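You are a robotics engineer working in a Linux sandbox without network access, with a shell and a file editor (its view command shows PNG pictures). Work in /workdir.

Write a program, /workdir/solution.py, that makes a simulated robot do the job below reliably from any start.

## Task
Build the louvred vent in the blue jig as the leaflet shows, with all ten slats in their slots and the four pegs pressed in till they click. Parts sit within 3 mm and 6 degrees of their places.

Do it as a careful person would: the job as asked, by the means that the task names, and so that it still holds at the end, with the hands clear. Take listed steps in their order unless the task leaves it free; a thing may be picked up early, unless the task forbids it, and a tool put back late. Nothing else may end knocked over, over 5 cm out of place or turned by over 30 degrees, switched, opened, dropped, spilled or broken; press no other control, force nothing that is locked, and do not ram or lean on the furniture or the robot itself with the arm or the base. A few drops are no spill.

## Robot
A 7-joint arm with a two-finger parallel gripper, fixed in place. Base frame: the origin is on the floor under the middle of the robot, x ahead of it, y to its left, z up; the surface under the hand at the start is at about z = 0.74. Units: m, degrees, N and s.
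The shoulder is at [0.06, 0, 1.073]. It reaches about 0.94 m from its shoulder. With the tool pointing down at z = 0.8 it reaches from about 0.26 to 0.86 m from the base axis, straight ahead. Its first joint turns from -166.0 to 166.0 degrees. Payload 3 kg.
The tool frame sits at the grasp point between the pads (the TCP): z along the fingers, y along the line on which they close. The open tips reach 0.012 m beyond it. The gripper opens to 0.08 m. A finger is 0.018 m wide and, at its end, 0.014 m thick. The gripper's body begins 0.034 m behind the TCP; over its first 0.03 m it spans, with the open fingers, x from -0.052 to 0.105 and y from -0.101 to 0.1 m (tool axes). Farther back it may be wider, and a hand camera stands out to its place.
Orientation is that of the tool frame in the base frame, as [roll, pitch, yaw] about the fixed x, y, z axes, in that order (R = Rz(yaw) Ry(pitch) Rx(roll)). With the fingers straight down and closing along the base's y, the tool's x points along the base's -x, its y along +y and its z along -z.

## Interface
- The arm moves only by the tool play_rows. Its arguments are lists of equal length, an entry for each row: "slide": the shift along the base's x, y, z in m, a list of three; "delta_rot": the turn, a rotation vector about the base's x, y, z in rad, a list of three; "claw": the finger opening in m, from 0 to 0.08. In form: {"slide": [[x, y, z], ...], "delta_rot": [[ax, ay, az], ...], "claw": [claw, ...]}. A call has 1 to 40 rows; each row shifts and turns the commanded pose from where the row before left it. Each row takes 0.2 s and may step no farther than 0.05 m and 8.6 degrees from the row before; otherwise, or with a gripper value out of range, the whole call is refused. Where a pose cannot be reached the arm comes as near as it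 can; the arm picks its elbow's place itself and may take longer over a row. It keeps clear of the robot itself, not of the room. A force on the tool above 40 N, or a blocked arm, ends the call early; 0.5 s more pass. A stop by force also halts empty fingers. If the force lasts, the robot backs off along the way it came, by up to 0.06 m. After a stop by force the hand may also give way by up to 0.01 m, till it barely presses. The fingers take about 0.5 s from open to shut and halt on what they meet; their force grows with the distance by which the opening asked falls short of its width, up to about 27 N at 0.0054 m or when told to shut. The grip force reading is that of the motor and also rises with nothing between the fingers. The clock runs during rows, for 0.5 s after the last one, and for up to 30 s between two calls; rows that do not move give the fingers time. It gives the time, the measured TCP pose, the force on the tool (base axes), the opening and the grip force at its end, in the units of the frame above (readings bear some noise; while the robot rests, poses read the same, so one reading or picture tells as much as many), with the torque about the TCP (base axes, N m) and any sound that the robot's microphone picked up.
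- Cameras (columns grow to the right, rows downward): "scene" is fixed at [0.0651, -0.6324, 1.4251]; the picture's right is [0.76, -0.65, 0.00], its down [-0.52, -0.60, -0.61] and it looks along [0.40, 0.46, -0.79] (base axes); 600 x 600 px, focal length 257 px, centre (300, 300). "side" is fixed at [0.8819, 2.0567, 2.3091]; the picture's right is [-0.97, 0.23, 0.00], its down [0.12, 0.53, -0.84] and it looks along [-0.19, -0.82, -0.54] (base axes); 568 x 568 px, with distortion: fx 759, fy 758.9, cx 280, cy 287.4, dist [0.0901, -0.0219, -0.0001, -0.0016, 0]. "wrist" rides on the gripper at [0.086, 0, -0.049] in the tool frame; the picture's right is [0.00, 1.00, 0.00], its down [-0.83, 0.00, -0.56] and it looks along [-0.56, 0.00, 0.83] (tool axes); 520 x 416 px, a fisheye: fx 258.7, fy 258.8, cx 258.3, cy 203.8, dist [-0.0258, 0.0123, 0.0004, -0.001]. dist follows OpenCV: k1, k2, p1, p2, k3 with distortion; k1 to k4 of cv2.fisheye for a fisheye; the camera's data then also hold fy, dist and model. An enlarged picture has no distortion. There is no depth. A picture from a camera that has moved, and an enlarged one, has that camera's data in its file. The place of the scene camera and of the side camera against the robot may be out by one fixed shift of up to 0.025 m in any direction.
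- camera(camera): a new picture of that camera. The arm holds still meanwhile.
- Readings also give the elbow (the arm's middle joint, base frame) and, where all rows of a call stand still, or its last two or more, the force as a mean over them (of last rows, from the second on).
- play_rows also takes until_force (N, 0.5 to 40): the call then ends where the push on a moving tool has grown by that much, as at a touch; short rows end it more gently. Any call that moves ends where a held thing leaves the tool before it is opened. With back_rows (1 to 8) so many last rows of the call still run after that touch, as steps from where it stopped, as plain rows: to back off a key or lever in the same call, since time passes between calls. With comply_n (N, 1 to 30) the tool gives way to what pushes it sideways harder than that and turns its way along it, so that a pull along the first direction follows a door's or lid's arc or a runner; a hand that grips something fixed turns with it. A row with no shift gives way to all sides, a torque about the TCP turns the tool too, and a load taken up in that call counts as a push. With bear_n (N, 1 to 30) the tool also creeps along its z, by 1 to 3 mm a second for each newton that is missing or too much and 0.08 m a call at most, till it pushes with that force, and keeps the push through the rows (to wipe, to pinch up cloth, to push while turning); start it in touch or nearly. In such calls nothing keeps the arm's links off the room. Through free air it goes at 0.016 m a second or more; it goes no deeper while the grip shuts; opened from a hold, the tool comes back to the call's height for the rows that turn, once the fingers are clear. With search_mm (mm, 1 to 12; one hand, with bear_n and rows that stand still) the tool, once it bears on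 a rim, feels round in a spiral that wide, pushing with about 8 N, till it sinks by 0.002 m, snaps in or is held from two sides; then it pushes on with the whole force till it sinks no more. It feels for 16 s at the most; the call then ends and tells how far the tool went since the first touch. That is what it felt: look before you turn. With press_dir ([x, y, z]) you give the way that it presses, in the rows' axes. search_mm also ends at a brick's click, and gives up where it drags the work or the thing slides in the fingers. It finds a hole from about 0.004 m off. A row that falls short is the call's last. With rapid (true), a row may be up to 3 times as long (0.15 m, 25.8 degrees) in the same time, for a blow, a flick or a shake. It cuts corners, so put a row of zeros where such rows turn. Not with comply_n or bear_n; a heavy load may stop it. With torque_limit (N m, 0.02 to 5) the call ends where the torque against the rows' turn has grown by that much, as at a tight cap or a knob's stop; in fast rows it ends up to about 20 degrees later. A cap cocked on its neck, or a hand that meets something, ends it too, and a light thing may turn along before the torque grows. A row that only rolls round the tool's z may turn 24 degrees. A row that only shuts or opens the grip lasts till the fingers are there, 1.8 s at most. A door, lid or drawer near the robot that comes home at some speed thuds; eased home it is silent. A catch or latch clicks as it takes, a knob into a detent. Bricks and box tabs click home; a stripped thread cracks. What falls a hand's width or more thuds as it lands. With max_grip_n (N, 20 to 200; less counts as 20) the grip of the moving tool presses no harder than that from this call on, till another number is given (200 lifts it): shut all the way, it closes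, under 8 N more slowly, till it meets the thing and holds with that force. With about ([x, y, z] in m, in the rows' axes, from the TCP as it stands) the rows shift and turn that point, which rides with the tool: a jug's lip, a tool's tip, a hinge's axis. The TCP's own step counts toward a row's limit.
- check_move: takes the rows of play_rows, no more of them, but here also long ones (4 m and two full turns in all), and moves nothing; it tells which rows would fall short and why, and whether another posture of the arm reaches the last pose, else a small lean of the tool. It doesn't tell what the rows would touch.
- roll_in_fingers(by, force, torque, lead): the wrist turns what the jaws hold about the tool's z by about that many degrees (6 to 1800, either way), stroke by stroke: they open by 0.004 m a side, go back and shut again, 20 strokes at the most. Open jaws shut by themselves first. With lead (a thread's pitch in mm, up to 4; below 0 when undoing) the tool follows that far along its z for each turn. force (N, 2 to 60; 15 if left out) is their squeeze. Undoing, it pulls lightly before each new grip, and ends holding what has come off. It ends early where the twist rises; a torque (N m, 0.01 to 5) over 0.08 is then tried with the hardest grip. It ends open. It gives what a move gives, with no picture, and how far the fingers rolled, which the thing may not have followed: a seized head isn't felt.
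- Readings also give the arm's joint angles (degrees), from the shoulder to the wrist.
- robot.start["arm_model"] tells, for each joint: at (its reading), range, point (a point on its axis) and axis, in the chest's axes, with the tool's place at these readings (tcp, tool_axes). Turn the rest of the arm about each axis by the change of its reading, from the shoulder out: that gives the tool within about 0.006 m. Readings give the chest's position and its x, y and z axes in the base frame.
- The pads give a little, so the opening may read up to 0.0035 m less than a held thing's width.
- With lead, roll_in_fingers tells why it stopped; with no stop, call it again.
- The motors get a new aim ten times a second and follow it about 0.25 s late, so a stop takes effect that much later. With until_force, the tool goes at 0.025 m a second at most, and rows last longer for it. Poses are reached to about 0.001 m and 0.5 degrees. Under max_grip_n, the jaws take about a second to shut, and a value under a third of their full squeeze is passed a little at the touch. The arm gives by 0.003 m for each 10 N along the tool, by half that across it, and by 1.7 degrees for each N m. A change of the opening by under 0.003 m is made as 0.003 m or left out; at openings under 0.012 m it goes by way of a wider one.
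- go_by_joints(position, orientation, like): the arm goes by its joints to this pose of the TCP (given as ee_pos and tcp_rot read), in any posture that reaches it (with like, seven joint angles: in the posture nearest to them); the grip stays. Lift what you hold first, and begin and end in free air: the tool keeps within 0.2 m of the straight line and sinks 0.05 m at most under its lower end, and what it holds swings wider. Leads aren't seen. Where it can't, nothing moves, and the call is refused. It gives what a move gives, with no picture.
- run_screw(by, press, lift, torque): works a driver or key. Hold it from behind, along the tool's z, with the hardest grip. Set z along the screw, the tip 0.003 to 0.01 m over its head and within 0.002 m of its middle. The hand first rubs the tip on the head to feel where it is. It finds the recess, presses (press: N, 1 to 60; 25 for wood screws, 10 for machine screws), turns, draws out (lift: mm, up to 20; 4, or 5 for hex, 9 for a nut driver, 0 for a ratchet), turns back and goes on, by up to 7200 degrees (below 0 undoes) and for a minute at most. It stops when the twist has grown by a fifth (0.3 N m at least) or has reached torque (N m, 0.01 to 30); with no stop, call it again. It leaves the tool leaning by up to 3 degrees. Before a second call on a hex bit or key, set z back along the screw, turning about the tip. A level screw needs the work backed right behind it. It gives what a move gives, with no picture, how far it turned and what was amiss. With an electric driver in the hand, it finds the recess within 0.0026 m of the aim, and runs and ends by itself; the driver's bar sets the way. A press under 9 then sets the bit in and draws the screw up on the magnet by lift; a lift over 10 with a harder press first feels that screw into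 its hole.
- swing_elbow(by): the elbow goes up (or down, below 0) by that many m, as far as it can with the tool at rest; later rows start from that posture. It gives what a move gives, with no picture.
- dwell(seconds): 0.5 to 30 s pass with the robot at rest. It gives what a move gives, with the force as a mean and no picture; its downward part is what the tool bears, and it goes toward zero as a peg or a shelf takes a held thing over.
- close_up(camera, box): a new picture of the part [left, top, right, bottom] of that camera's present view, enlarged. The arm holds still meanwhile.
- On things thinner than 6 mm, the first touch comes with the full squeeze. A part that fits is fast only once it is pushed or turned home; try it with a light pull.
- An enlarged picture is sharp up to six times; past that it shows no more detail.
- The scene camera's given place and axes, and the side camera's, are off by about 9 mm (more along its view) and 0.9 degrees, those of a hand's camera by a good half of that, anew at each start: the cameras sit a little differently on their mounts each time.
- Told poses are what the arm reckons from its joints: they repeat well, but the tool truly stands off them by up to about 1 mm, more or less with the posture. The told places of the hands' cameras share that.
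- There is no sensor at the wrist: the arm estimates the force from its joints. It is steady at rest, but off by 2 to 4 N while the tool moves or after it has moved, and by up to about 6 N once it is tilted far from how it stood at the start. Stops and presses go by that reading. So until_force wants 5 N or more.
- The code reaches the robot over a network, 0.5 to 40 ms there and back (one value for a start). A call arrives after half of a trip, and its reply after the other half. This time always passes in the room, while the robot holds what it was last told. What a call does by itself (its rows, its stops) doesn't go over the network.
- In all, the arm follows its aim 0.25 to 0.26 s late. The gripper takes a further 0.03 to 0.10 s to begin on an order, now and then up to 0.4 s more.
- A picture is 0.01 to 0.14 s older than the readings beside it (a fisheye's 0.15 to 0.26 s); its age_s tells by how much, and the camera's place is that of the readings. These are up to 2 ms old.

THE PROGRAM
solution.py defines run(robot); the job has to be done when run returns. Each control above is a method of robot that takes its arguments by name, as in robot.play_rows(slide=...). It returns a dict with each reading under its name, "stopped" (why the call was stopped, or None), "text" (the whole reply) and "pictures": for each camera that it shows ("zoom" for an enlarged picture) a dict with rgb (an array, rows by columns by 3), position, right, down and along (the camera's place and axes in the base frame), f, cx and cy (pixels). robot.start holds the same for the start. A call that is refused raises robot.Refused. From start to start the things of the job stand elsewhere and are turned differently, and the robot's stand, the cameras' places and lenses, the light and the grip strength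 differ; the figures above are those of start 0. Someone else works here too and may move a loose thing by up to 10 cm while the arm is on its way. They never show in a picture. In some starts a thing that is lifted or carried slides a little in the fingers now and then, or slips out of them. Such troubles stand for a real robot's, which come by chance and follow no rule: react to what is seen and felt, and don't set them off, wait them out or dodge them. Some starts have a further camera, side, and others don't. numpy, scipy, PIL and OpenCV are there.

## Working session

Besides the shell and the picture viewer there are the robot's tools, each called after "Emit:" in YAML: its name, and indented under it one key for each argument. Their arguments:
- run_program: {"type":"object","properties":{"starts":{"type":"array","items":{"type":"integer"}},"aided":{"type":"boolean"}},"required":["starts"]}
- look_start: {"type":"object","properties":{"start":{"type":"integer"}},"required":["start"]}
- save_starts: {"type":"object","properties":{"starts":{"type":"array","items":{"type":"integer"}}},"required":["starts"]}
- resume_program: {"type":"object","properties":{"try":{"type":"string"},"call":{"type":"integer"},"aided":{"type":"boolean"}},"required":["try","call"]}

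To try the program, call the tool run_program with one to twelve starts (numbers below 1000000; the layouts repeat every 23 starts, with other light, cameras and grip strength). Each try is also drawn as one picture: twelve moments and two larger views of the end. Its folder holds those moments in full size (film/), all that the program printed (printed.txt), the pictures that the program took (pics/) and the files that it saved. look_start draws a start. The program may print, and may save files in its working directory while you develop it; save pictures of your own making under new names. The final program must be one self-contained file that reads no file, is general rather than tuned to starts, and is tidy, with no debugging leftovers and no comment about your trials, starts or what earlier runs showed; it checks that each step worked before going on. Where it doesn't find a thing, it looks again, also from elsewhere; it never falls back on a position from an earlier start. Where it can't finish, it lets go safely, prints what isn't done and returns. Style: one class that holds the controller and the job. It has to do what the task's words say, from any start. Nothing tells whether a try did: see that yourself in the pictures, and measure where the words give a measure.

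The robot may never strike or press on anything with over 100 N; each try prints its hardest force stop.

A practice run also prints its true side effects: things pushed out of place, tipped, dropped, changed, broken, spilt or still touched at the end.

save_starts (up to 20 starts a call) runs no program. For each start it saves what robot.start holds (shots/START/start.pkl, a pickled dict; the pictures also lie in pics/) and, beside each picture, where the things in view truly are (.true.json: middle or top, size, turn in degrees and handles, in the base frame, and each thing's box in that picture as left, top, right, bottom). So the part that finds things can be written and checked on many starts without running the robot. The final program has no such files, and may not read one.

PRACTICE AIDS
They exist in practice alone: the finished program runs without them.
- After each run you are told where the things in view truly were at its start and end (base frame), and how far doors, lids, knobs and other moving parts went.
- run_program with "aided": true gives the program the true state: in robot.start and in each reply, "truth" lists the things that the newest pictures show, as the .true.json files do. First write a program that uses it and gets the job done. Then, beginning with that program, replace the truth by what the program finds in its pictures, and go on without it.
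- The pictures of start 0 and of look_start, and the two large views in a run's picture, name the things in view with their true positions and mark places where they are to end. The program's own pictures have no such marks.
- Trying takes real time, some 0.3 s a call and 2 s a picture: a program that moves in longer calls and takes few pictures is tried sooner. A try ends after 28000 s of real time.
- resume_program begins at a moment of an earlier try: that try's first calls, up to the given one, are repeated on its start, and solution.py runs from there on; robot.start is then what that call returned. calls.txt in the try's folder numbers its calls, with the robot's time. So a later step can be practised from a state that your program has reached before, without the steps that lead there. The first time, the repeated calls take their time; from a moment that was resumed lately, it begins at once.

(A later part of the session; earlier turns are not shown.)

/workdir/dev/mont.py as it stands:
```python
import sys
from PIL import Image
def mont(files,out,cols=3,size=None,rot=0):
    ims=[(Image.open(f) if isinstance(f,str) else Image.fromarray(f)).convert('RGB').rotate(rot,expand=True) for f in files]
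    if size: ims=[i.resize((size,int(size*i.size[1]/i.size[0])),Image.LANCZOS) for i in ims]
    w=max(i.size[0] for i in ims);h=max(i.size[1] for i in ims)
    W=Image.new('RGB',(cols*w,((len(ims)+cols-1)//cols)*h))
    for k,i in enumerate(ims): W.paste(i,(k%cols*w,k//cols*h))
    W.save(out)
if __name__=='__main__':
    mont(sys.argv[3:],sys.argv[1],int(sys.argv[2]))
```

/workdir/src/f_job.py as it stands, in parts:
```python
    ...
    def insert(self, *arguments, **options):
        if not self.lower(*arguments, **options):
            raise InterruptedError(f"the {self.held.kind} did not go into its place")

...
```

Emit:
run_program:
  starts: [84,87,88,92,93,94,95,96,97,98,99,100]

```text
start 84: the program ran to its end; ended at 1491 s after 822 calls; force stops 0; side effects: none; picture: runs/055_start84/film.png
truly, at the start (base frame, m): near louvre stile middle [0.331, 0.456, 0.76], turned -136.0 degrees; dovetailed rail middle [0.245, 0.579, 0.76], turned 45.0 degrees; cover strip middle [0.389, 0.128, 0.746], turned -45.0 degrees; louvre slat middle [0.129, 0.429, 0.77], turned -135.0 degrees; louvre slat middle [0.135, 0.462, 0.77], turned -135.0 degrees; louvre slat middle [0.14, 0.494, 0.77], turned -135.0 degrees; louvre slat middle [0.146, 0.527, 0.77], turned -135.0 degrees; louvre slat middle [0.152, 0.559, 0.77], turned -135.0 degrees; far louvre stile middle [0.709, 0.097, 0.76], turned 45.0 degrees; dovetailed rail middle [0.849, -0.006, 0.76], turned 50.0 degrees; cover strip middle [0.615, 0.407, 0.746], turned -47.0 degrees; louvre slat middle [0.67, -0.128, 0.77], turned -135.0 degrees; louvre slat middle [0.69, -0.102, 0.77], turned -135.0 degrees; louvre slat middle [0.71, -0.075, 0.77], turned -135.0 degrees; louvre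 slat middle [0.73, -0.049, 0.77], turned -135.0 degrees; louvre slat middle [0.75, -0.023, 0.77], turned -135.0 degrees
truly, at the end (base frame, m): near louvre stile middle [0.442, 0.216, 0.769], turned -45.0 degrees; dovetailed rail middle [0.379, 0.391, 0.769], turned -45.0 degrees; cover strip middle [0.442, 0.216, 0.795], turned -45.0 degrees; louvre slat middle [0.409, 0.361, 0.769], turned 135.0 degrees; louvre slat middle [0.428, 0.341, 0.769], turned 135.0 degrees; louvre slat middle [0.448, 0.322, 0.769], turned 135.0 degrees; louvre slat middle [0.567, 0.203, 0.769], turned 135.0 degrees; louvre slat middle [0.587, 0.184, 0.769], turned 135.0 degrees; far louvre stile middle [0.555, 0.329, 0.769], turned -45.0 degrees; dovetailed rail middle [0.617, 0.154, 0.769], turned -45.0 degrees; cover strip middle [0.555, 0.33, 0.795], turned -45.0 degrees; louvre slat middle [0.548, 0.223, 0.769], turned 135.0 degrees; louvre slat middle [0.528, 0.243, 0.769], turned 135.0 degrees; louvre slat middle [0.508, 0.263, 0.769], turned 135.0 degrees; louvre slat middle [0.488, 0.282, 0.769], turned 135.0 degrees; louvre slat middle [0.468, 0.302, 0.769], turned 135.0 degrees
The vent is built.

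start 87: the program ran to its end; ended at 1306 s after 729 calls; force stops 0; side effects: none; picture: runs/055_start87/film.png
truly, at the start (base frame, m): near louvre stile middle [0.494, 0.04, 0.76], turned 178.0 degrees; dovetailed rail middle [0.482, 0.227, 0.76], turned 0.0 degrees; cover strip middle [0.267, -0.275, 0.746], turned -93.0 degrees; louvre slat middle [0.287, 0.185, 0.77], turned 90.0 degrees; louvre slat middle [0.32, 0.185, 0.77], turned 90.0 degrees; louvre slat middle [0.353, 0.184, 0.77], turned 0.0 degrees; louvre slat middle [0.386, 0.184, 0.77], turned 90.0 degrees; louvre slat middle [0.419, 0.184, 0.77], turned 90.0 degrees; far louvre stile middle [0.544, -0.474, 0.76], turned -180.0 degrees; dovetailed rail middle [0.483, -0.64, 0.76], turned -1.0 degrees; cover strip middle [0.596, -0.216, 0.746], turned -88.0 degrees; louvre slat middle [0.289, -0.638, 0.77], turned 180.0 degrees; louvre slat middle [0.322, -0.642, 0.77], turned 180.0 degrees; louvre slat middle [0.355, -0.646, 0.77], turned 180.0 degrees; louvre slat middle [0.387, -0.65, 0.77], turned 180.0 degrees; louvre slat middle [0.42, -0.654, 0.77], turned 180.0 degrees
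truly, at the end (base frame, m): near louvre stile middle [0.365, -0.21, 0.769], turned -90.0 degrees; dovetailed rail middle [0.445, -0.042, 0.769], turned 90.0 degrees; cover strip middle [0.365, -0.21, 0.795], turned -90.0 degrees; louvre slat middle [0.444, -0.196, 0.769], turned 90.0 degrees; louvre slat middle [0.444, -0.168, 0.769], turned 90.0 degrees; louvre slat middle [0.444, -0.14, 0.769], turned 90.0 degrees; louvre slat middle [0.445, -0.112, 0.769], turned 90.0 degrees; louvre slat middle [0.444, -0.084, 0.769], turned 90.0 degrees; far louvre stile middle [0.525, -0.21, 0.769], turned -90.0 degrees; dovetailed rail middle [0.445, -0.378, 0.769], turned 90.0 degrees; cover strip middle [0.525, -0.21, 0.795], turned -90.0 degrees; louvre slat middle [0.445, -0.336, 0.769], turned 90.0 degrees; louvre slat middle [0.445, -0.308, 0.769], turned 90.0 degrees; louvre slat middle [0.445, -0.28, 0.769], turned 90.0 degrees; louvre slat middle [0.445, -0.224, 0.769], turned 90.0 degrees; louvre slat middle [0.444, -0.252, 0.769], turned 90.0 degrees
The vent is built.

start 88: the program ran to its end; ended at 1524 s after 830 calls; force stops 0; side effects: none; picture: runs/055_start88/film.png
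truly, at the start (base frame, m): near louvre stile middle [0.488, 0.093, 0.76], turned -178.0 degrees; dovetailed rail middle [0.584, 0.298, 0.76], turned 87.0 degrees; cover strip middle [0.303, -0.254, 0.746], turned -91.0 degrees; louvre slat middle [0.28, 0.232, 0.77], turned 178.0 degrees; louvre slat middle [0.313, 0.233, 0.77], turned 178.0 degrees; louvre slat middle [0.346, 0.234, 0.77], turned 180.0 degrees; louvre slat middle [0.379, 0.235, 0.77], turned 179.0 degrees; louvre slat middle [0.412, 0.236, 0.77], turned 179.0 degrees; far louvre stile middle [0.589, -0.425, 0.76], turned 2.0 degrees; dovetailed rail middle [0.498, -0.572, 0.76], turned -2.0 degrees; cover strip middle [0.649, -0.155, 0.746], turned -81.0 degrees; louvre slat middle [0.277, -0.587, 0.77], turned 180.0 degrees; louvre slat middle [0.31, -0.589, 0.77], turned 180.0 degrees; louvre slat middle [0.343, -0.591, 0.77], turned 180.0 degrees; louvre slat middle [0.376, -0.592, 0.77], turned 180.0 degrees; louvre slat middle [0.409, -0.594, 0.77], turned 180.0 degrees
truly, at the end (base frame, m): near louvre stile middle [0.365, -0.16, 0.769], turned -90.0 degrees; dovetailed rail middle [0.446, 0.008, 0.769], turned 90.0 degrees; cover strip middle [0.366, -0.16, 0.795], turned 90.0 degrees; louvre slat middle [0.446, -0.146, 0.769], turned 90.0 degrees; louvre slat middle [0.445, -0.118, 0.769], turned 90.0 degrees; louvre slat middle [0.445, -0.09, 0.769], turned 90.0 degrees; louvre slat middle [0.445, -0.062, 0.769], turned 90.0 degrees; louvre slat middle [0.445, -0.034, 0.769], turned 90.0 degrees; far louvre stile middle [0.525, -0.16, 0.769], turned -90.0 degrees; dovetailed rail middle [0.445, -0.328, 0.769], turned 90.0 degrees; cover strip middle [0.526, -0.16, 0.795],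 turned -90.0 degrees; louvre slat middle [0.445, -0.286, 0.769], turned 90.0 degrees; louvre slat middle [0.446, -0.258, 0.769], turned 90.0 degrees; louvre slat middle [0.445, -0.23, 0.769], turned 90.0 degrees; louvre slat middle [0.445, -0.202, 0.769], turned 90.0 degrees; louvre slat middle [0.445, -0.174, 0.769], turned 90.0 degrees
Setback: the peg slipped out of the fingers.
The vent is built.

start 92: the program ran to its end; ended at 1409 s after 795 calls; force stops 0; side effects: none; picture: runs/055_start92/film.png
truly, at the start (base frame, m): near louvre stile middle [0.467, 0.048, 0.76], turned 177.0 degrees; dovetailed rail middle [0.508, 0.239, 0.76], turned 1.0 degrees; cover strip middle [0.297, -0.226, 0.746], turned -92.0 degrees; louvre slat middle [0.293, 0.237, 0.77], turned 148.0 degrees; louvre slat middle [0.323, 0.223, 0.77], turned 148.0 degrees; louvre slat middle [0.353, 0.209, 0.77], turned 148.0 degrees; louvre slat middle [0.383, 0.195, 0.77], turned 148.0 degrees; louvre slat middle [0.413, 0.181, 0.77], turned 148.0 degrees; far louvre stile middle [0.55, -0.461, 0.76], turned -2.0 degrees; dovetailed rail middle [0.486, -0.599, 0.76], turned -5.0 degrees; cover strip middle [0.614, -0.212, 0.746], turned 87.0 degrees; louvre slat middle [0.287, -0.632, 0.77], turned 0.0 degrees; louvre slat middle [0.32, -0.631, 0.77], turned 0.0 degrees; louvre slat middle [0.352, -0.629, 0.77], turned 0.0 degrees; louvre slat middle [0.385, -0.628, 0.77], turned 0.0 degrees; louvre slat middle [0.418, -0.626, 0.77], turned 0.0 degrees
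truly, at the end (base frame, m): near louvre stile middle [0.365, -0.209, 0.769], turned -90.0 degrees; dovetailed rail middle [0.445, -0.042, 0.769], turned 90.0 degrees; cover strip middle [0.365, -0.21, 0.795], turned -90.0 degrees; louvre slat middle [0.445, -0.335, 0.769], turned 90.0 degrees; louvre slat middle [0.444, -0.167, 0.769], turned 90.0 degrees; louvre slat middle [0.445, -0.139, 0.769], turned 90.0 degrees; louvre slat middle [0.445, -0.111, 0.769], turned 90.0 degrees; louvre slat middle [0.445, -0.083, 0.769], turned 90.0 degrees; far louvre stile middle [0.525, -0.21, 0.769], turned -90.0 degrees; dovetailed rail middle [0.445, -0.377, 0.769], turned 90.0 degrees; cover strip middle [0.525, -0.21, 0.795], turned 90.0 degrees; louvre slat middle [0.445, -0.307, 0.769], turned 90.0 degrees; louvre slat middle [0.445, -0.279, 0.769], turned 90.0 degrees; louvre slat middle [0.445, -0.251, 0.769], turned 90.0 degrees; louvre slat middle [0.445, -0.223, 0.769], turned 90.0 degrees; louvre slat middle [0.445, -0.195, 0.769], turned 90.0 degrees
The vent is built.

start 93: the program ran to its end; ended at 1344 s after 747 calls; force stops 0; side effects: none; picture: runs/055_start93/film.png
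truly, at the start (base frame, m): near louvre stile middle [0.277, 0.577, 0.76], turned -135.0 degrees; dovetailed rail middle [0.282, 0.837, 0.76], turned 42.0 degrees; cover strip middle [0.345, 0.259, 0.746], turned -44.0 degrees; louvre slat middle [0.021, 0.558, 0.77], turned -94.0 degrees; louvre slat middle [0.042, 0.583, 0.77], turned -94.0 degrees; louvre slat middle [0.064, 0.608, 0.77], turned -93.0 degrees; louvre slat middle [0.085, 0.633, 0.77], turned -94.0 degrees; louvre slat middle [0.106, 0.658, 0.77], turned -94.0 degrees; far louvre stile middle [0.796, 0.362, 0.76], turned -42.0 degrees; dovetailed rail middle [0.812, 0.124, 0.76], turned 44.0 degrees; cover strip middle [0.634, 0.437, 0.746], turned 134.0 degrees; louvre slat middle [0.624, -0.026, 0.77], turned -135.0 degrees; louvre slat middle [0.646, -0.001, 0.77], turned -135.0 degrees; louvre slat middle [0.667, 0.024, 0.77], turned -135.0 degrees; louvre slat middle [0.689, 0.049, 0.77], turned -135.0 degrees; louvre slat middle [0.711, 0.074, 0.77], turned -135.0 degrees
truly, at the end (base frame, m): near louvre stile middle [0.407, 0.322, 0.769], turned -45.0 degrees; dovetailed rail middle [0.345, 0.498, 0.769], turned 135.0 degrees; cover strip middle [0.407, 0.322, 0.795], turned 135.0 degrees; louvre slat middle [0.552, 0.29, 0.769], turned 135.0 degrees; louvre slat middle [0.532, 0.309, 0.769], turned 135.0 degrees; louvre slat middle [0.414, 0.428, 0.769], turned 135.0 degrees; louvre slat middle [0.394, 0.448, 0.769], turned 135.0 degrees; louvre slat middle [0.374, 0.468, 0.769], turned 135.0 degrees; far louvre stile middle [0.52, 0.436, 0.769], turned -45.0 degrees; dovetailed rail middle [0.582, 0.26, 0.769], turned -45.0 degrees; cover strip middle [0.52, 0.436, 0.795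], turned 135.0 degrees; louvre slat middle [0.513, 0.329, 0.769], turned 135.0 degrees; louvre slat middle [0.493, 0.349, 0.769], turned 135.0 degrees; louvre slat middle [0.473, 0.369, 0.769], turned 135.0 degrees; louvre slat middle [0.453, 0.388, 0.769], turned 135.0 degrees; louvre slat middle [0.433, 0.408, 0.769], turned 135.0 degrees
The vent is built.

start 94: the program ran to its end; ended at 1380 s after 781 calls; force stops 0; side effects: none; picture: runs/055_start94/film.png
truly, at the start (base frame, m): near louvre stile middle [0.501, 0.186, 0.76], turned 0.0 degrees; dovetailed rail middle [0.651, 0.382, 0.76], turned -96.0 degrees; cover strip middle [0.34, -0.046, 0.746], turned -89.0 degrees; louvre slat middle [0.355, 0.322, 0.77], turned 180.0 degrees; louvre slat middle [0.387, 0.329, 0.77], turned 180.0 degrees; louvre slat middle [0.419, 0.337, 0.77], turned 180.0 degrees; louvre slat middle [0.451, 0.345, 0.77], turned 180.0 degrees; louvre slat middle [0.483, 0.353, 0.77], turned 180.0 degrees; far louvre stile middle [0.52, -0.382, 0.76], turned 0.0 degrees; dovetailed rail middle [0.638, -0.605, 0.76], turned -86.0 degrees; cover strip middle [0.74, -0.062, 0.746], turned 91.0 degrees; louvre slat middle [0.356, -0.509, 0.77], turned -145.0 degrees; louvre slat middle [0.389, -0.505, 0.77], turned -145.0 degrees; louvre slat middle [0.422, -0.501, 0.77], turned -145.0 degrees; louvre slat middle [0.454, -0.497, 0.77], turned -145.0 degrees; louvre slat middle [0.487, -0.492, 0.77], turned -145.0 degrees
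truly, at the end (base frame, m): near louvre stile middle [0.415, -0.11, 0.769], turned -90.0 degrees; dovetailed rail middle [0.495, 0.058, 0.769], turned 90.0 degrees; cover strip middle [0.416, -0.11, 0.795], turned -90.0 degrees; louvre slat middle [0.495, -0.039, 0.769], turned 90.0 degrees; louvre slat middle [0.496, -0.011, 0.769], turned 90.0 degrees; louvre slat middle [0.496, 0.017, 0.769], turned 90.0 degrees; louvre slat middle [0.496, -0.207, 0.769], turned 90.0 degrees; louvre slat middle [0.496, -0.235, 0.769], turned 90.0 degrees; far louvre stile middle [0.575, -0.11, 0.769], turned -90.0 degrees; dovetailed rail middle [0.496, -0.278, 0.769], turned 90.0 degrees; cover strip middle [0.576, -0.11, 0.795], turned 90.0 degrees; louvre slat middle [0.496, -0.179, 0.769], turned 90.0 degrees; louvre slat middle [0.495, -0.151, 0.769], turned 90.0 degrees; louvre slat middle [0.496, -0.123, 0.769], turned 90.0 degrees; louvre slat middle [0.495, -0.095, 0.769], turned 90.0 degrees; louvre slat middle [0.496, -0.067, 0.769], turned 90.0 degrees
The vent is built.

start 95: the program ran to its end; ended at 1374 s after 782 calls; force stops 0; side effects: none; picture: runs/055_start95/film.png
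truly, at the start (base frame, m): near louvre stile middle [0.332, 0.466, 0.76], turned 45.0 degrees; dovetailed rail middle [0.232, 0.614, 0.76], turned 49.0 degrees; cover strip middle [0.373, 0.168, 0.746], turned -38.0 degrees; louvre slat middle [0.094, 0.467, 0.77], turned -137.0 degrees; louvre slat middle [0.118, 0.489, 0.77], turned -137.0 degrees; louvre slat middle [0.142, 0.512, 0.77], turned -135.0 degrees; louvre slat middle [0.166, 0.535, 0.77], turned -138.0 degrees; louvre slat middle [0.19, 0.557, 0.77], turned -137.0 degrees; far louvre stile middle [0.834, 0.286, 0.76], turned -46.0 degrees; dovetailed rail middle [0.854, -0.007, 0.76], turned 49.0 degrees; cover strip middle [0.611, 0.385, 0.746], turned -44.0 degrees; louvre slat middle [0.666, -0.103, 0.77], turned -135.0 degrees; louvre slat middle [0.694, -0.084, 0.77], turned -135.0 degrees; louvre slat middle [0.721, -0.065, 0.77], turned -135.0 degrees; louvre slat middle [0.748, -0.047, 0.77], turned -135.0 degrees; louvre slat middle [0.775, -0.028, 0.77], turned -135.0 degrees
truly, at the end (base frame, m): near louvre stile middle [0.442, 0.216, 0.769], turned -45.0 degrees; dovetailed rail middle [0.38, 0.391, 0.769], turned -45.0 degrees; cover strip middle [0.442, 0.216, 0.795], turned -45.0 degrees; louvre slat middle [0.587, 0.183, 0.769], turned 135.0 degrees; louvre slat middle [0.468, 0.302, 0.769], turned 135.0 degrees; louvre slat middle [0.448, 0.321, 0.769], turned 135.0 degrees; louvre slat middle [0.429, 0.342, 0.769], turned 135.0 degrees; louvre slat middle [0.409, 0.362, 0.769], turned 135.0 degrees; far louvre stile middle [0.555, 0.329, 0.769], turned -45.0 degrees; dovetailed rail middle [0.617, 0.153, 0.769], turned -45.0 degrees; cover strip middle [0.555, 0.329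, 0.795], turned -45.0 degrees; louvre slat middle [0.567, 0.203, 0.769], turned 135.0 degrees; louvre slat middle [0.548, 0.223, 0.769], turned 135.0 degrees; louvre slat middle [0.508, 0.262, 0.769], turned 135.0 degrees; louvre slat middle [0.488, 0.282, 0.769], turned 135.0 degrees; louvre slat middle [0.528, 0.243, 0.769], turned 135.0 degrees
The vent is built.

start 96: the program ran to its end; ended at 1447 s after 821 calls; force stops 0; side effects: none; picture: runs/055_start96/film.png
truly, at the start (base frame, m): near louvre stile middle [0.47, 0.162, 0.76], turned 180.0 degrees; dovetailed rail middle [0.501, 0.332, 0.76], turned 6.0 degrees; cover strip middle [0.263, -0.091, 0.746], turned -91.0 degrees; louvre slat middle [0.27, 0.281, 0.77], turned 90.0 degrees; louvre slat middle [0.303, 0.279, 0.77], turned 90.0 degrees; louvre slat middle [0.336, 0.276, 0.77], turned 90.0 degrees; louvre slat middle [0.369, 0.274, 0.77], turned 90.0 degrees; louvre slat middle [0.402, 0.271, 0.77], turned 90.0 degrees; far louvre stile middle [0.435, -0.376, 0.76], turned 2.0 degrees; dovetailed rail middle [0.497, -0.605, 0.76], turned 168.0 degrees; cover strip middle [0.631, -0.123, 0.746], turned -93.0 degrees; louvre slat middle [0.287, -0.492, 0.77], turned -180.0 degrees; louvre slat middle [0.32, -0.491, 0.77], turned -180.0 degrees; louvre slat middle [0.353, -0.491, 0.77], turned -180.0 degrees; louvre slat middle [0.386, -0.49, 0.77], turned -180.0 degrees; louvre slat middle [0.419, -0.49, 0.77], turned -180.0 degrees
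truly, at the end (base frame, m): near louvre stile middle [0.365, -0.109, 0.769], turned -90.0 degrees; dovetailed rail middle [0.445, 0.058, 0.769], turned -90.0 degrees; cover strip middle [0.365, -0.11, 0.795], turned -90.0 degrees; louvre slat middle [0.445, -0.235, 0.769], turned 90.0 degrees; louvre slat middle [0.446, -0.067, 0.769], turned 90.0 degrees; louvre slat middle [0.445, -0.039, 0.769], turned 90.0 degrees; louvre slat middle [0.446, -0.011, 0.769], turned 90.0 degrees; louvre slat middle [0.445, 0.017, 0.769], turned 90.0 degrees; far louvre stile middle [0.525, -0.11, 0.769], turned -90.0 degrees; dovetailed rail middle [0.445, -0.278, 0.769], turned -90.0 degrees; cover strip middle [0.526, -0.11, 0.795], turned -90.0 degrees; louvre slat middle [0.445, -0.207, 0.769], turned 90.0 degrees; louvre slat middle [0.445, -0.179, 0.769], turned 90.0 degrees; louvre slat middle [0.444, -0.151, 0.769], turned 90.0 degrees; louvre slat middle [0.445, -0.123, 0.769], turned 90.0 degrees; louvre slat middle [0.445, -0.095, 0.769], turned 90.0 degrees
Setback: the peg slipped out of the fingers.
The vent is built.

start 97: the program ran to its end; ended at 1376 s after 758 calls; force stops 0; side effects: none; picture: runs/055_start97/film.png
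truly, at the start (base frame, m): near louvre stile middle [0.487, 0.129, 0.76], turned -180.0 degrees; dovetailed rail middle [0.545, 0.255, 0.76], turned 0.0 degrees; cover strip middle [0.336, -0.139, 0.746], turned -91.0 degrees; louvre slat middle [0.33, 0.253, 0.77], turned 180.0 degrees; louvre slat middle [0.36, 0.267, 0.77], turned 180.0 degrees; louvre slat middle [0.39, 0.28, 0.77], turned 180.0 degrees; louvre slat middle [0.42, 0.293, 0.77], turned 180.0 degrees; louvre slat middle [0.451, 0.306, 0.77], turned 180.0 degrees; far louvre stile middle [0.52, -0.432, 0.76], turned 0.0 degrees; dovetailed rail middle [0.534, -0.582, 0.76], turned -3.0 degrees; cover strip middle [0.677, -0.111, 0.746], turned -85.0 degrees; louvre slat middle [0.33, -0.541, 0.77], turned 179.0 degrees; louvre slat middle [0.363, -0.54, 0.77], turned 179.0 degrees; louvre slat middle [0.396, -0.54, 0.77], turned 179.0 degrees; louvre slat middle [0.429, -0.54, 0.77], turned 179.0 degrees; louvre slat middle [0.462, -0.539, 0.77], turned 179.0 degrees
truly, at the end (base frame, m): near louvre stile middle [0.415, -0.16, 0.769], turned -90.0 degrees; dovetailed rail middle [0.496, 0.008, 0.769], turned -90.0 degrees; cover strip middle [0.416, -0.159, 0.795], turned -90.0 degrees; louvre slat middle [0.495, -0.061, 0.769], turned 90.0 degrees; louvre slat middle [0.496, -0.033, 0.769], turned 90.0 degrees; louvre slat middle [0.496, -0.089, 0.769], turned 90.0 degrees; louvre slat middle [0.496, -0.257, 0.769], turned 90.0 degrees; louvre slat middle [0.496, -0.285, 0.769], turned 90.0 degrees; far louvre stile middle [0.575, -0.159, 0.769], turned -90.0 degrees; dovetailed rail middle [0.496, -0.327, 0.769], turned -90.0 degrees; cover strip middle [0.576, -0.159, 0.795], turned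 90.0 degrees; louvre slat middle [0.495, -0.229, 0.769], turned 90.0 degrees; louvre slat middle [0.496, -0.201, 0.769], turned 90.0 degrees; louvre slat middle [0.495, -0.173, 0.769], turned 90.0 degrees; louvre slat middle [0.495, -0.145, 0.769], turned 90.0 degrees; louvre slat middle [0.496, -0.117, 0.769], turned 90.0 degrees
The vent is built.

start 98: the program ran to its end; ended at 1379 s after 801 calls; force stops 0; side effects: none; picture: runs/055_start98/film.png
truly, at the start (base frame, m): near louvre stile middle [0.52, 0.157, 0.76], turned -180.0 degrees; dovetailed rail middle [0.537, 0.329, 0.76], turned -13.0 degrees; cover strip middle [0.353, -0.12, 0.746], turned 90.0 degrees; louvre slat middle [0.317, 0.315, 0.77], turned 176.0 degrees; louvre slat middle [0.35, 0.319, 0.77], turned 176.0 degrees; louvre slat middle [0.382, 0.324, 0.77], turned 180.0 degrees; louvre slat middle [0.415, 0.328, 0.77], turned 176.0 degrees; louvre slat middle [0.448, 0.333, 0.77], turned 176.0 degrees; far louvre stile middle [0.556, -0.386, 0.76], turned -1.0 degrees; dovetailed rail middle [0.557, -0.558, 0.76], turned 1.0 degrees; cover strip middle [0.64, -0.118, 0.746], turned -88.0 degrees; louvre slat middle [0.348, -0.495, 0.77], turned 180.0 degrees; louvre slat middle [0.379, -0.507, 0.77], turned 180.0 degrees; louvre slat middle [0.409, -0.52, 0.77], turned 180.0 degrees; louvre slat middle [0.44, -0.532, 0.77], turned 180.0 degrees; louvre slat middle [0.47, -0.545, 0.77], turned 180.0 degrees
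truly, at the end (base frame, m): near louvre stile middle [0.415, -0.11, 0.769], turned -90.0 degrees; dovetailed rail middle [0.495, 0.058, 0.769], turned 90.0 degrees; cover strip middle [0.415, -0.11, 0.795], turned 90.0 degrees; louvre slat middle [0.494, -0.235, 0.769], turned 90.0 degrees; louvre slat middle [0.495, -0.067, 0.769], turned 90.0 degrees; louvre slat middle [0.495, -0.039, 0.769], turned 90.0 degrees; louvre slat middle [0.494, -0.011, 0.769], turned 90.0 degrees; louvre slat middle [0.495, 0.017, 0.769], turned 90.0 degrees; far louvre stile middle [0.575, -0.109, 0.769], turned -90.0 degrees; dovetailed rail middle [0.495, -0.277, 0.769], turned 90.0 degrees; cover strip middle [0.575, -0.109, 0.795], turned -90.0 degrees; louvre slat middle [0.495, -0.095, 0.769], turned 90.0 degrees; louvre slat middle [0.494, -0.123, 0.769], turned 90.0 degrees; louvre slat middle [0.495, -0.151, 0.769], turned 90.0 degrees; louvre slat middle [0.495, -0.179, 0.769], turned 90.0 degrees; louvre slat middle [0.495, -0.207, 0.769], turned 90.0 degrees
The vent is built.

start 99: the program ran to its end; ended at 1430 s after 790 calls; force stops 0; side effects: none; picture: runs/055_start99/film.png
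truly, at the start (base frame, m): near louvre stile middle [0.47, 0.162, 0.76], turned 180.0 degrees; dovetailed rail middle [0.657, 0.338, 0.76], turned -179.0 degrees; cover strip middle [0.287, -0.135, 0.746], turned -94.0 degrees; louvre slat middle [0.345, 0.354, 0.77], turned 90.0 degrees; louvre slat middle [0.374, 0.338, 0.77], turned 90.0 degrees; louvre slat middle [0.403, 0.321, 0.77], turned 90.0 degrees; louvre slat middle [0.431, 0.305, 0.77], turned 90.0 degrees; louvre slat middle [0.46, 0.289, 0.77], turned 90.0 degrees; far louvre stile middle [0.47, -0.382, 0.76], turned 0.0 degrees; dovetailed rail middle [0.553, -0.572, 0.76], turned -100.0 degrees; cover strip middle [0.657, -0.086, 0.746], turned -94.0 degrees; louvre slat middle [0.277, -0.497, 0.77], turned 0.0 degrees; louvre slat middle [0.309, -0.504, 0.77], turned 0.0 degrees; louvre slat middle [0.341, -0.51, 0.77], turned 0.0 degrees; louvre slat middle [0.374, -0.517, 0.77], turned 0.0 degrees; louvre slat middle [0.406, -0.523, 0.77], turned 0.0 degrees
truly, at the end (base frame, m): near louvre stile middle [0.365, -0.11, 0.769], turned -90.0 degrees; dovetailed rail middle [0.445, 0.058, 0.769], turned -90.0 degrees; cover strip middle [0.366, -0.111, 0.795], turned -90.0 degrees; louvre slat middle [0.446, -0.236, 0.769], turned 90.0 degrees; louvre slat middle [0.445, -0.068, 0.769], turned 90.0 degrees; louvre slat middle [0.446, -0.04, 0.769], turned 90.0 degrees; louvre slat middle [0.445, -0.012, 0.769], turned 90.0 degrees; louvre slat middle [0.445, 0.016, 0.769], turned 90.0 degrees; far louvre stile middle [0.525, -0.11, 0.769], turned -90.0 degrees; dovetailed rail middle [0.446, -0.278, 0.769], turned -90.0 degrees; cover strip middle [0.525, -0.11, 0.795], turned 90.0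 degrees; louvre slat middle [0.446, -0.208, 0.769], turned 90.0 degrees; louvre slat middle [0.445, -0.18, 0.769], turned 90.0 degrees; louvre slat middle [0.446, -0.124, 0.769], turned 90.0 degrees; louvre slat middle [0.446, -0.096, 0.769], turned 90.0 degrees; louvre slat middle [0.446, -0.152, 0.769], turned 90.0 degrees
Setback: the rail slipped out of the fingers.
The vent is built.

start 100: the program ran to its end; ended at 1596 s after 870 calls; force stops 0; side effects: none; picture: runs/055_start100/film.png
truly, at the start (base frame, m): near louvre stile middle [0.521, 0.081, 0.76], turned 180.0 degrees; dovetailed rail middle [0.506, 0.285, 0.76], turned 179.0 degrees; cover strip middle [0.354, -0.155, 0.746], turned -89.0 degrees; louvre slat middle [0.315, 0.235, 0.77], turned 143.0 degrees; louvre slat middle [0.348, 0.237, 0.77], turned 143.0 degrees; louvre slat middle [0.381, 0.239, 0.77], turned 143.0 degrees; louvre slat middle [0.414, 0.241, 0.77], turned 141.0 degrees; louvre slat middle [0.447, 0.243, 0.77], turned 143.0 degrees; far louvre stile middle [0.593, -0.423, 0.76], turned -7.0 degrees; dovetailed rail middle [0.606, -0.666, 0.76], turned -113.0 degrees; cover strip middle [0.655, -0.15, 0.746], turned -87.0 degrees; louvre slat middle [0.305, -0.583, 0.77], turned -159.0 degrees; louvre slat middle [0.338, -0.582, 0.77], turned -159.0 degrees; louvre slat middle [0.371, -0.582, 0.77], turned -159.0 degrees; louvre slat middle [0.404, -0.582, 0.77], turned -159.0 degrees; louvre slat middle [0.437, -0.581, 0.77], turned -159.0 degrees
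truly, at the end (base frame, m): near louvre stile middle [0.415, -0.16, 0.769], turned -90.0 degrees; dovetailed rail middle [0.495, 0.008, 0.769], turned -90.0 degrees; cover strip middle [0.416, -0.16, 0.795], turned -90.0 degrees; louvre slat middle [0.495, -0.285, 0.769], turned 90.0 degrees; louvre slat middle [0.495, -0.117, 0.769], turned 90.0 degrees; louvre slat middle [0.496, -0.089, 0.769], turned 90.0 degrees; louvre slat middle [0.495, -0.061, 0.769], turned 90.0 degrees; louvre slat middle [0.495, -0.033, 0.769], turned 90.0 degrees; far louvre stile middle [0.575, -0.16, 0.769], turned -90.0 degrees; dovetailed rail middle [0.495, -0.328, 0.769], turned 90.0 degrees; cover strip middle [0.575, -0.16, 0.795], turned -90.0 degrees; louvre slat middle [0.495, -0.257, 0.769], turned 90.0 degrees; louvre slat middle [0.495, -0.229, 0.769], turned 90.0 degrees; louvre slat middle [0.495, -0.201, 0.769], turned 90.0 degrees; louvre slat middle [0.494, -0.173, 0.769], turned 90.0 degrees; louvre slat middle [0.496, -0.145, 0.769], turned 90.0 degrees
Setback: the slat slipped out of the fingers.
Setback: the peg slipped out of the fingers.
The vent is built.
```

```bash
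cd /workdir; cat > dev/ends.py <<'E'
import sys,glob,cv2,numpy as np
sys.path.insert(0,'/workdir/dev')
from mont import mont
ims=[]
for d in sorted(glob.glob(f'/workdir/runs/{sys.argv[1]}_start*'),key=lambda d:int(d.split('start')[1])):
    im=cv2.imread(d+'/film.png')[600:1000,700:1220,::-1].copy()
    cv2.putText(im,d.split('start')[1],(5,30),0,1,(255,255,255),2); ims.append(im)
mont(ims,'/tmp/a.png',4,440)
E
python3 dev/ends.py 055; grep -a -e DROP -e SETB -e inspect -e shove -e "move aside" runs/055_start84/notes.txt | cut -c1-170; for d in runs/055*; do echo $d $(grep -a pressed $d/notes.txt | cut -d' ' -f4- | tr '\n' ';' | cut -c1-260); done
```

```text
[51] move aside peg (202.18 250.01 -0.85 28.72 80.43 -31.9) (192.18 232.69 -0.85 28.72 80.43 -31.9)
[76] move aside peg (-341.06 198.35 -0.85 -105.06 26.31 116.68) (-314.72 192.21 -0.85 -1.38 83.99 1.53)
[108] inspect peg 32 0.83 (-314.82 192.33 -1.11 -5 84.18 -2.65) 0 from (-314.42 192.42 -0.99 -1.27 83.99 1.41)
[108] move aside peg (-393.53 91.26 -0.85 -118.21 4.56 131.28) (-498.45 112.6 -0.85 106.55 24.19 -118.33)
[118] inspect peg 36 0.85 (-393.12 91.57 -0.91 -118.35 4.87 131.71) 0 from (-393.53 91.26 -0.85 -118.21 4.56 131.28)
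[142] move aside peg (216.79 128.33 0.65 -29.8 96.86 24.89) (89.16 240.71 -0.85 18.9 82.46 -20.99)
runs/055_start100 pressed True (0.32 -0.06 -0.12) 24.9 18;pressed True (0.02 -0.26 -0.32) 20.8 18;pressed True (0.25 -0.05 -0.02) 21.4 18;pressed True (0.25 -0.11 -0.42) 23.0 18;
runs/055_start84 pressed True (0.18 0.23 0.05) 23.7 18;pressed True (0.16 -0.02 -0.05) 18.6 18;pressed True (0.14 0.22 0.05) 21.1 18;pressed True (-0.02 -0.19 0.05) 22.1 18;
runs/055_start87 pressed True (-0.05 -0.04 0.03) 18.5 18;pressed True (0.35 0.14 -0.27) 19.9 18;pressed True (0.09 0.34 -0.07) 19.7 18;pressed True (0.39 -0.04 -0.27) 21.7 18;
runs/055_start88 pressed True (0.16 -0.09 -0.07) 25.1 18;pressed True (0.16 0.19 -0.27) 23.1 18;pressed True (-0.18 -0.03 0.13) 22.1 18;pressed True (0.22 -0 -0.17) 23.4 18;
runs/055_start92 pressed True (0.5 -0.09 -0.06) 23.7 18;pressed True (0.2 -0.16 -0.26) 20.1 18;pressed True (0.01 -0.19 -0.26) 22.0 18;pressed True (0.22 0.08 -0.46) 22.0 18;
runs/055_start93 pressed True (-0.5 0.47 -0.16) 18.9 18;pressed True (-0.33 0.03 -0.16) 18.5 18;pressed True (0.09 0.07 -0.46) 18.8 18;pressed True (0.42 -0.13 -0.36) 21.4 18;
runs/055_start94 pressed True (-0.03 -0.09 -0.15) 23.0 18;pressed True (0.27 0.17 -0.35) 19.1 18;pressed True (0.14 -0.06 -0.15) 18.7 18;pressed True (0.24 0.13 0.05) 18.7 18;
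runs/055_start95 pressed True (0.4 0.07 -0.59) 23.9 18;pressed True (0.25 0.34 -0.59) 21.9 18;pressed True (-0.09 0.26 -0.29) 18.5 18;pressed True (0.3 0.19 -0.59) 21.7 18;
runs/055_start96 pressed True (0.4 -0.23 -0.19) 28.1 17;pressed True (0.3 0.21 -0.29) 22.5 18;pressed True (0.1 -0.18 -0.39) 22.7 18;pressed True (0.2 0.27 -0.39) 19.9 18;
runs/055_start97 pressed True (0.26 -0.19 -0.24) 30.2 17;pressed True (-0.24 0.05 -0.34) 21.1 18;pressed True (0.41 -0.13 -0.54) 24.3 18;pressed True (0.21 -0.16 -0.34) 23.5 18;
runs/055_start98 pressed True (0.02 -0.13 -0.83) 33.9 17;pressed True (0.02 -0.08 -0.73) 20.5 18;pressed True (0.21 0.13 -0.93) 18.6 18;pressed True (0.71 -0.07 -0.73) 21.3 18;
runs/055_start99 pressed True (0.07 -0.15 -0.32) 18.9 18;pressed True (-0.13 0.12 -0.52) 22.7 18;pressed True (-0.15 0.48 -0.32) 23.7 18;pressed True (0.25 -0.23 -0.22) 24.2 18;
```

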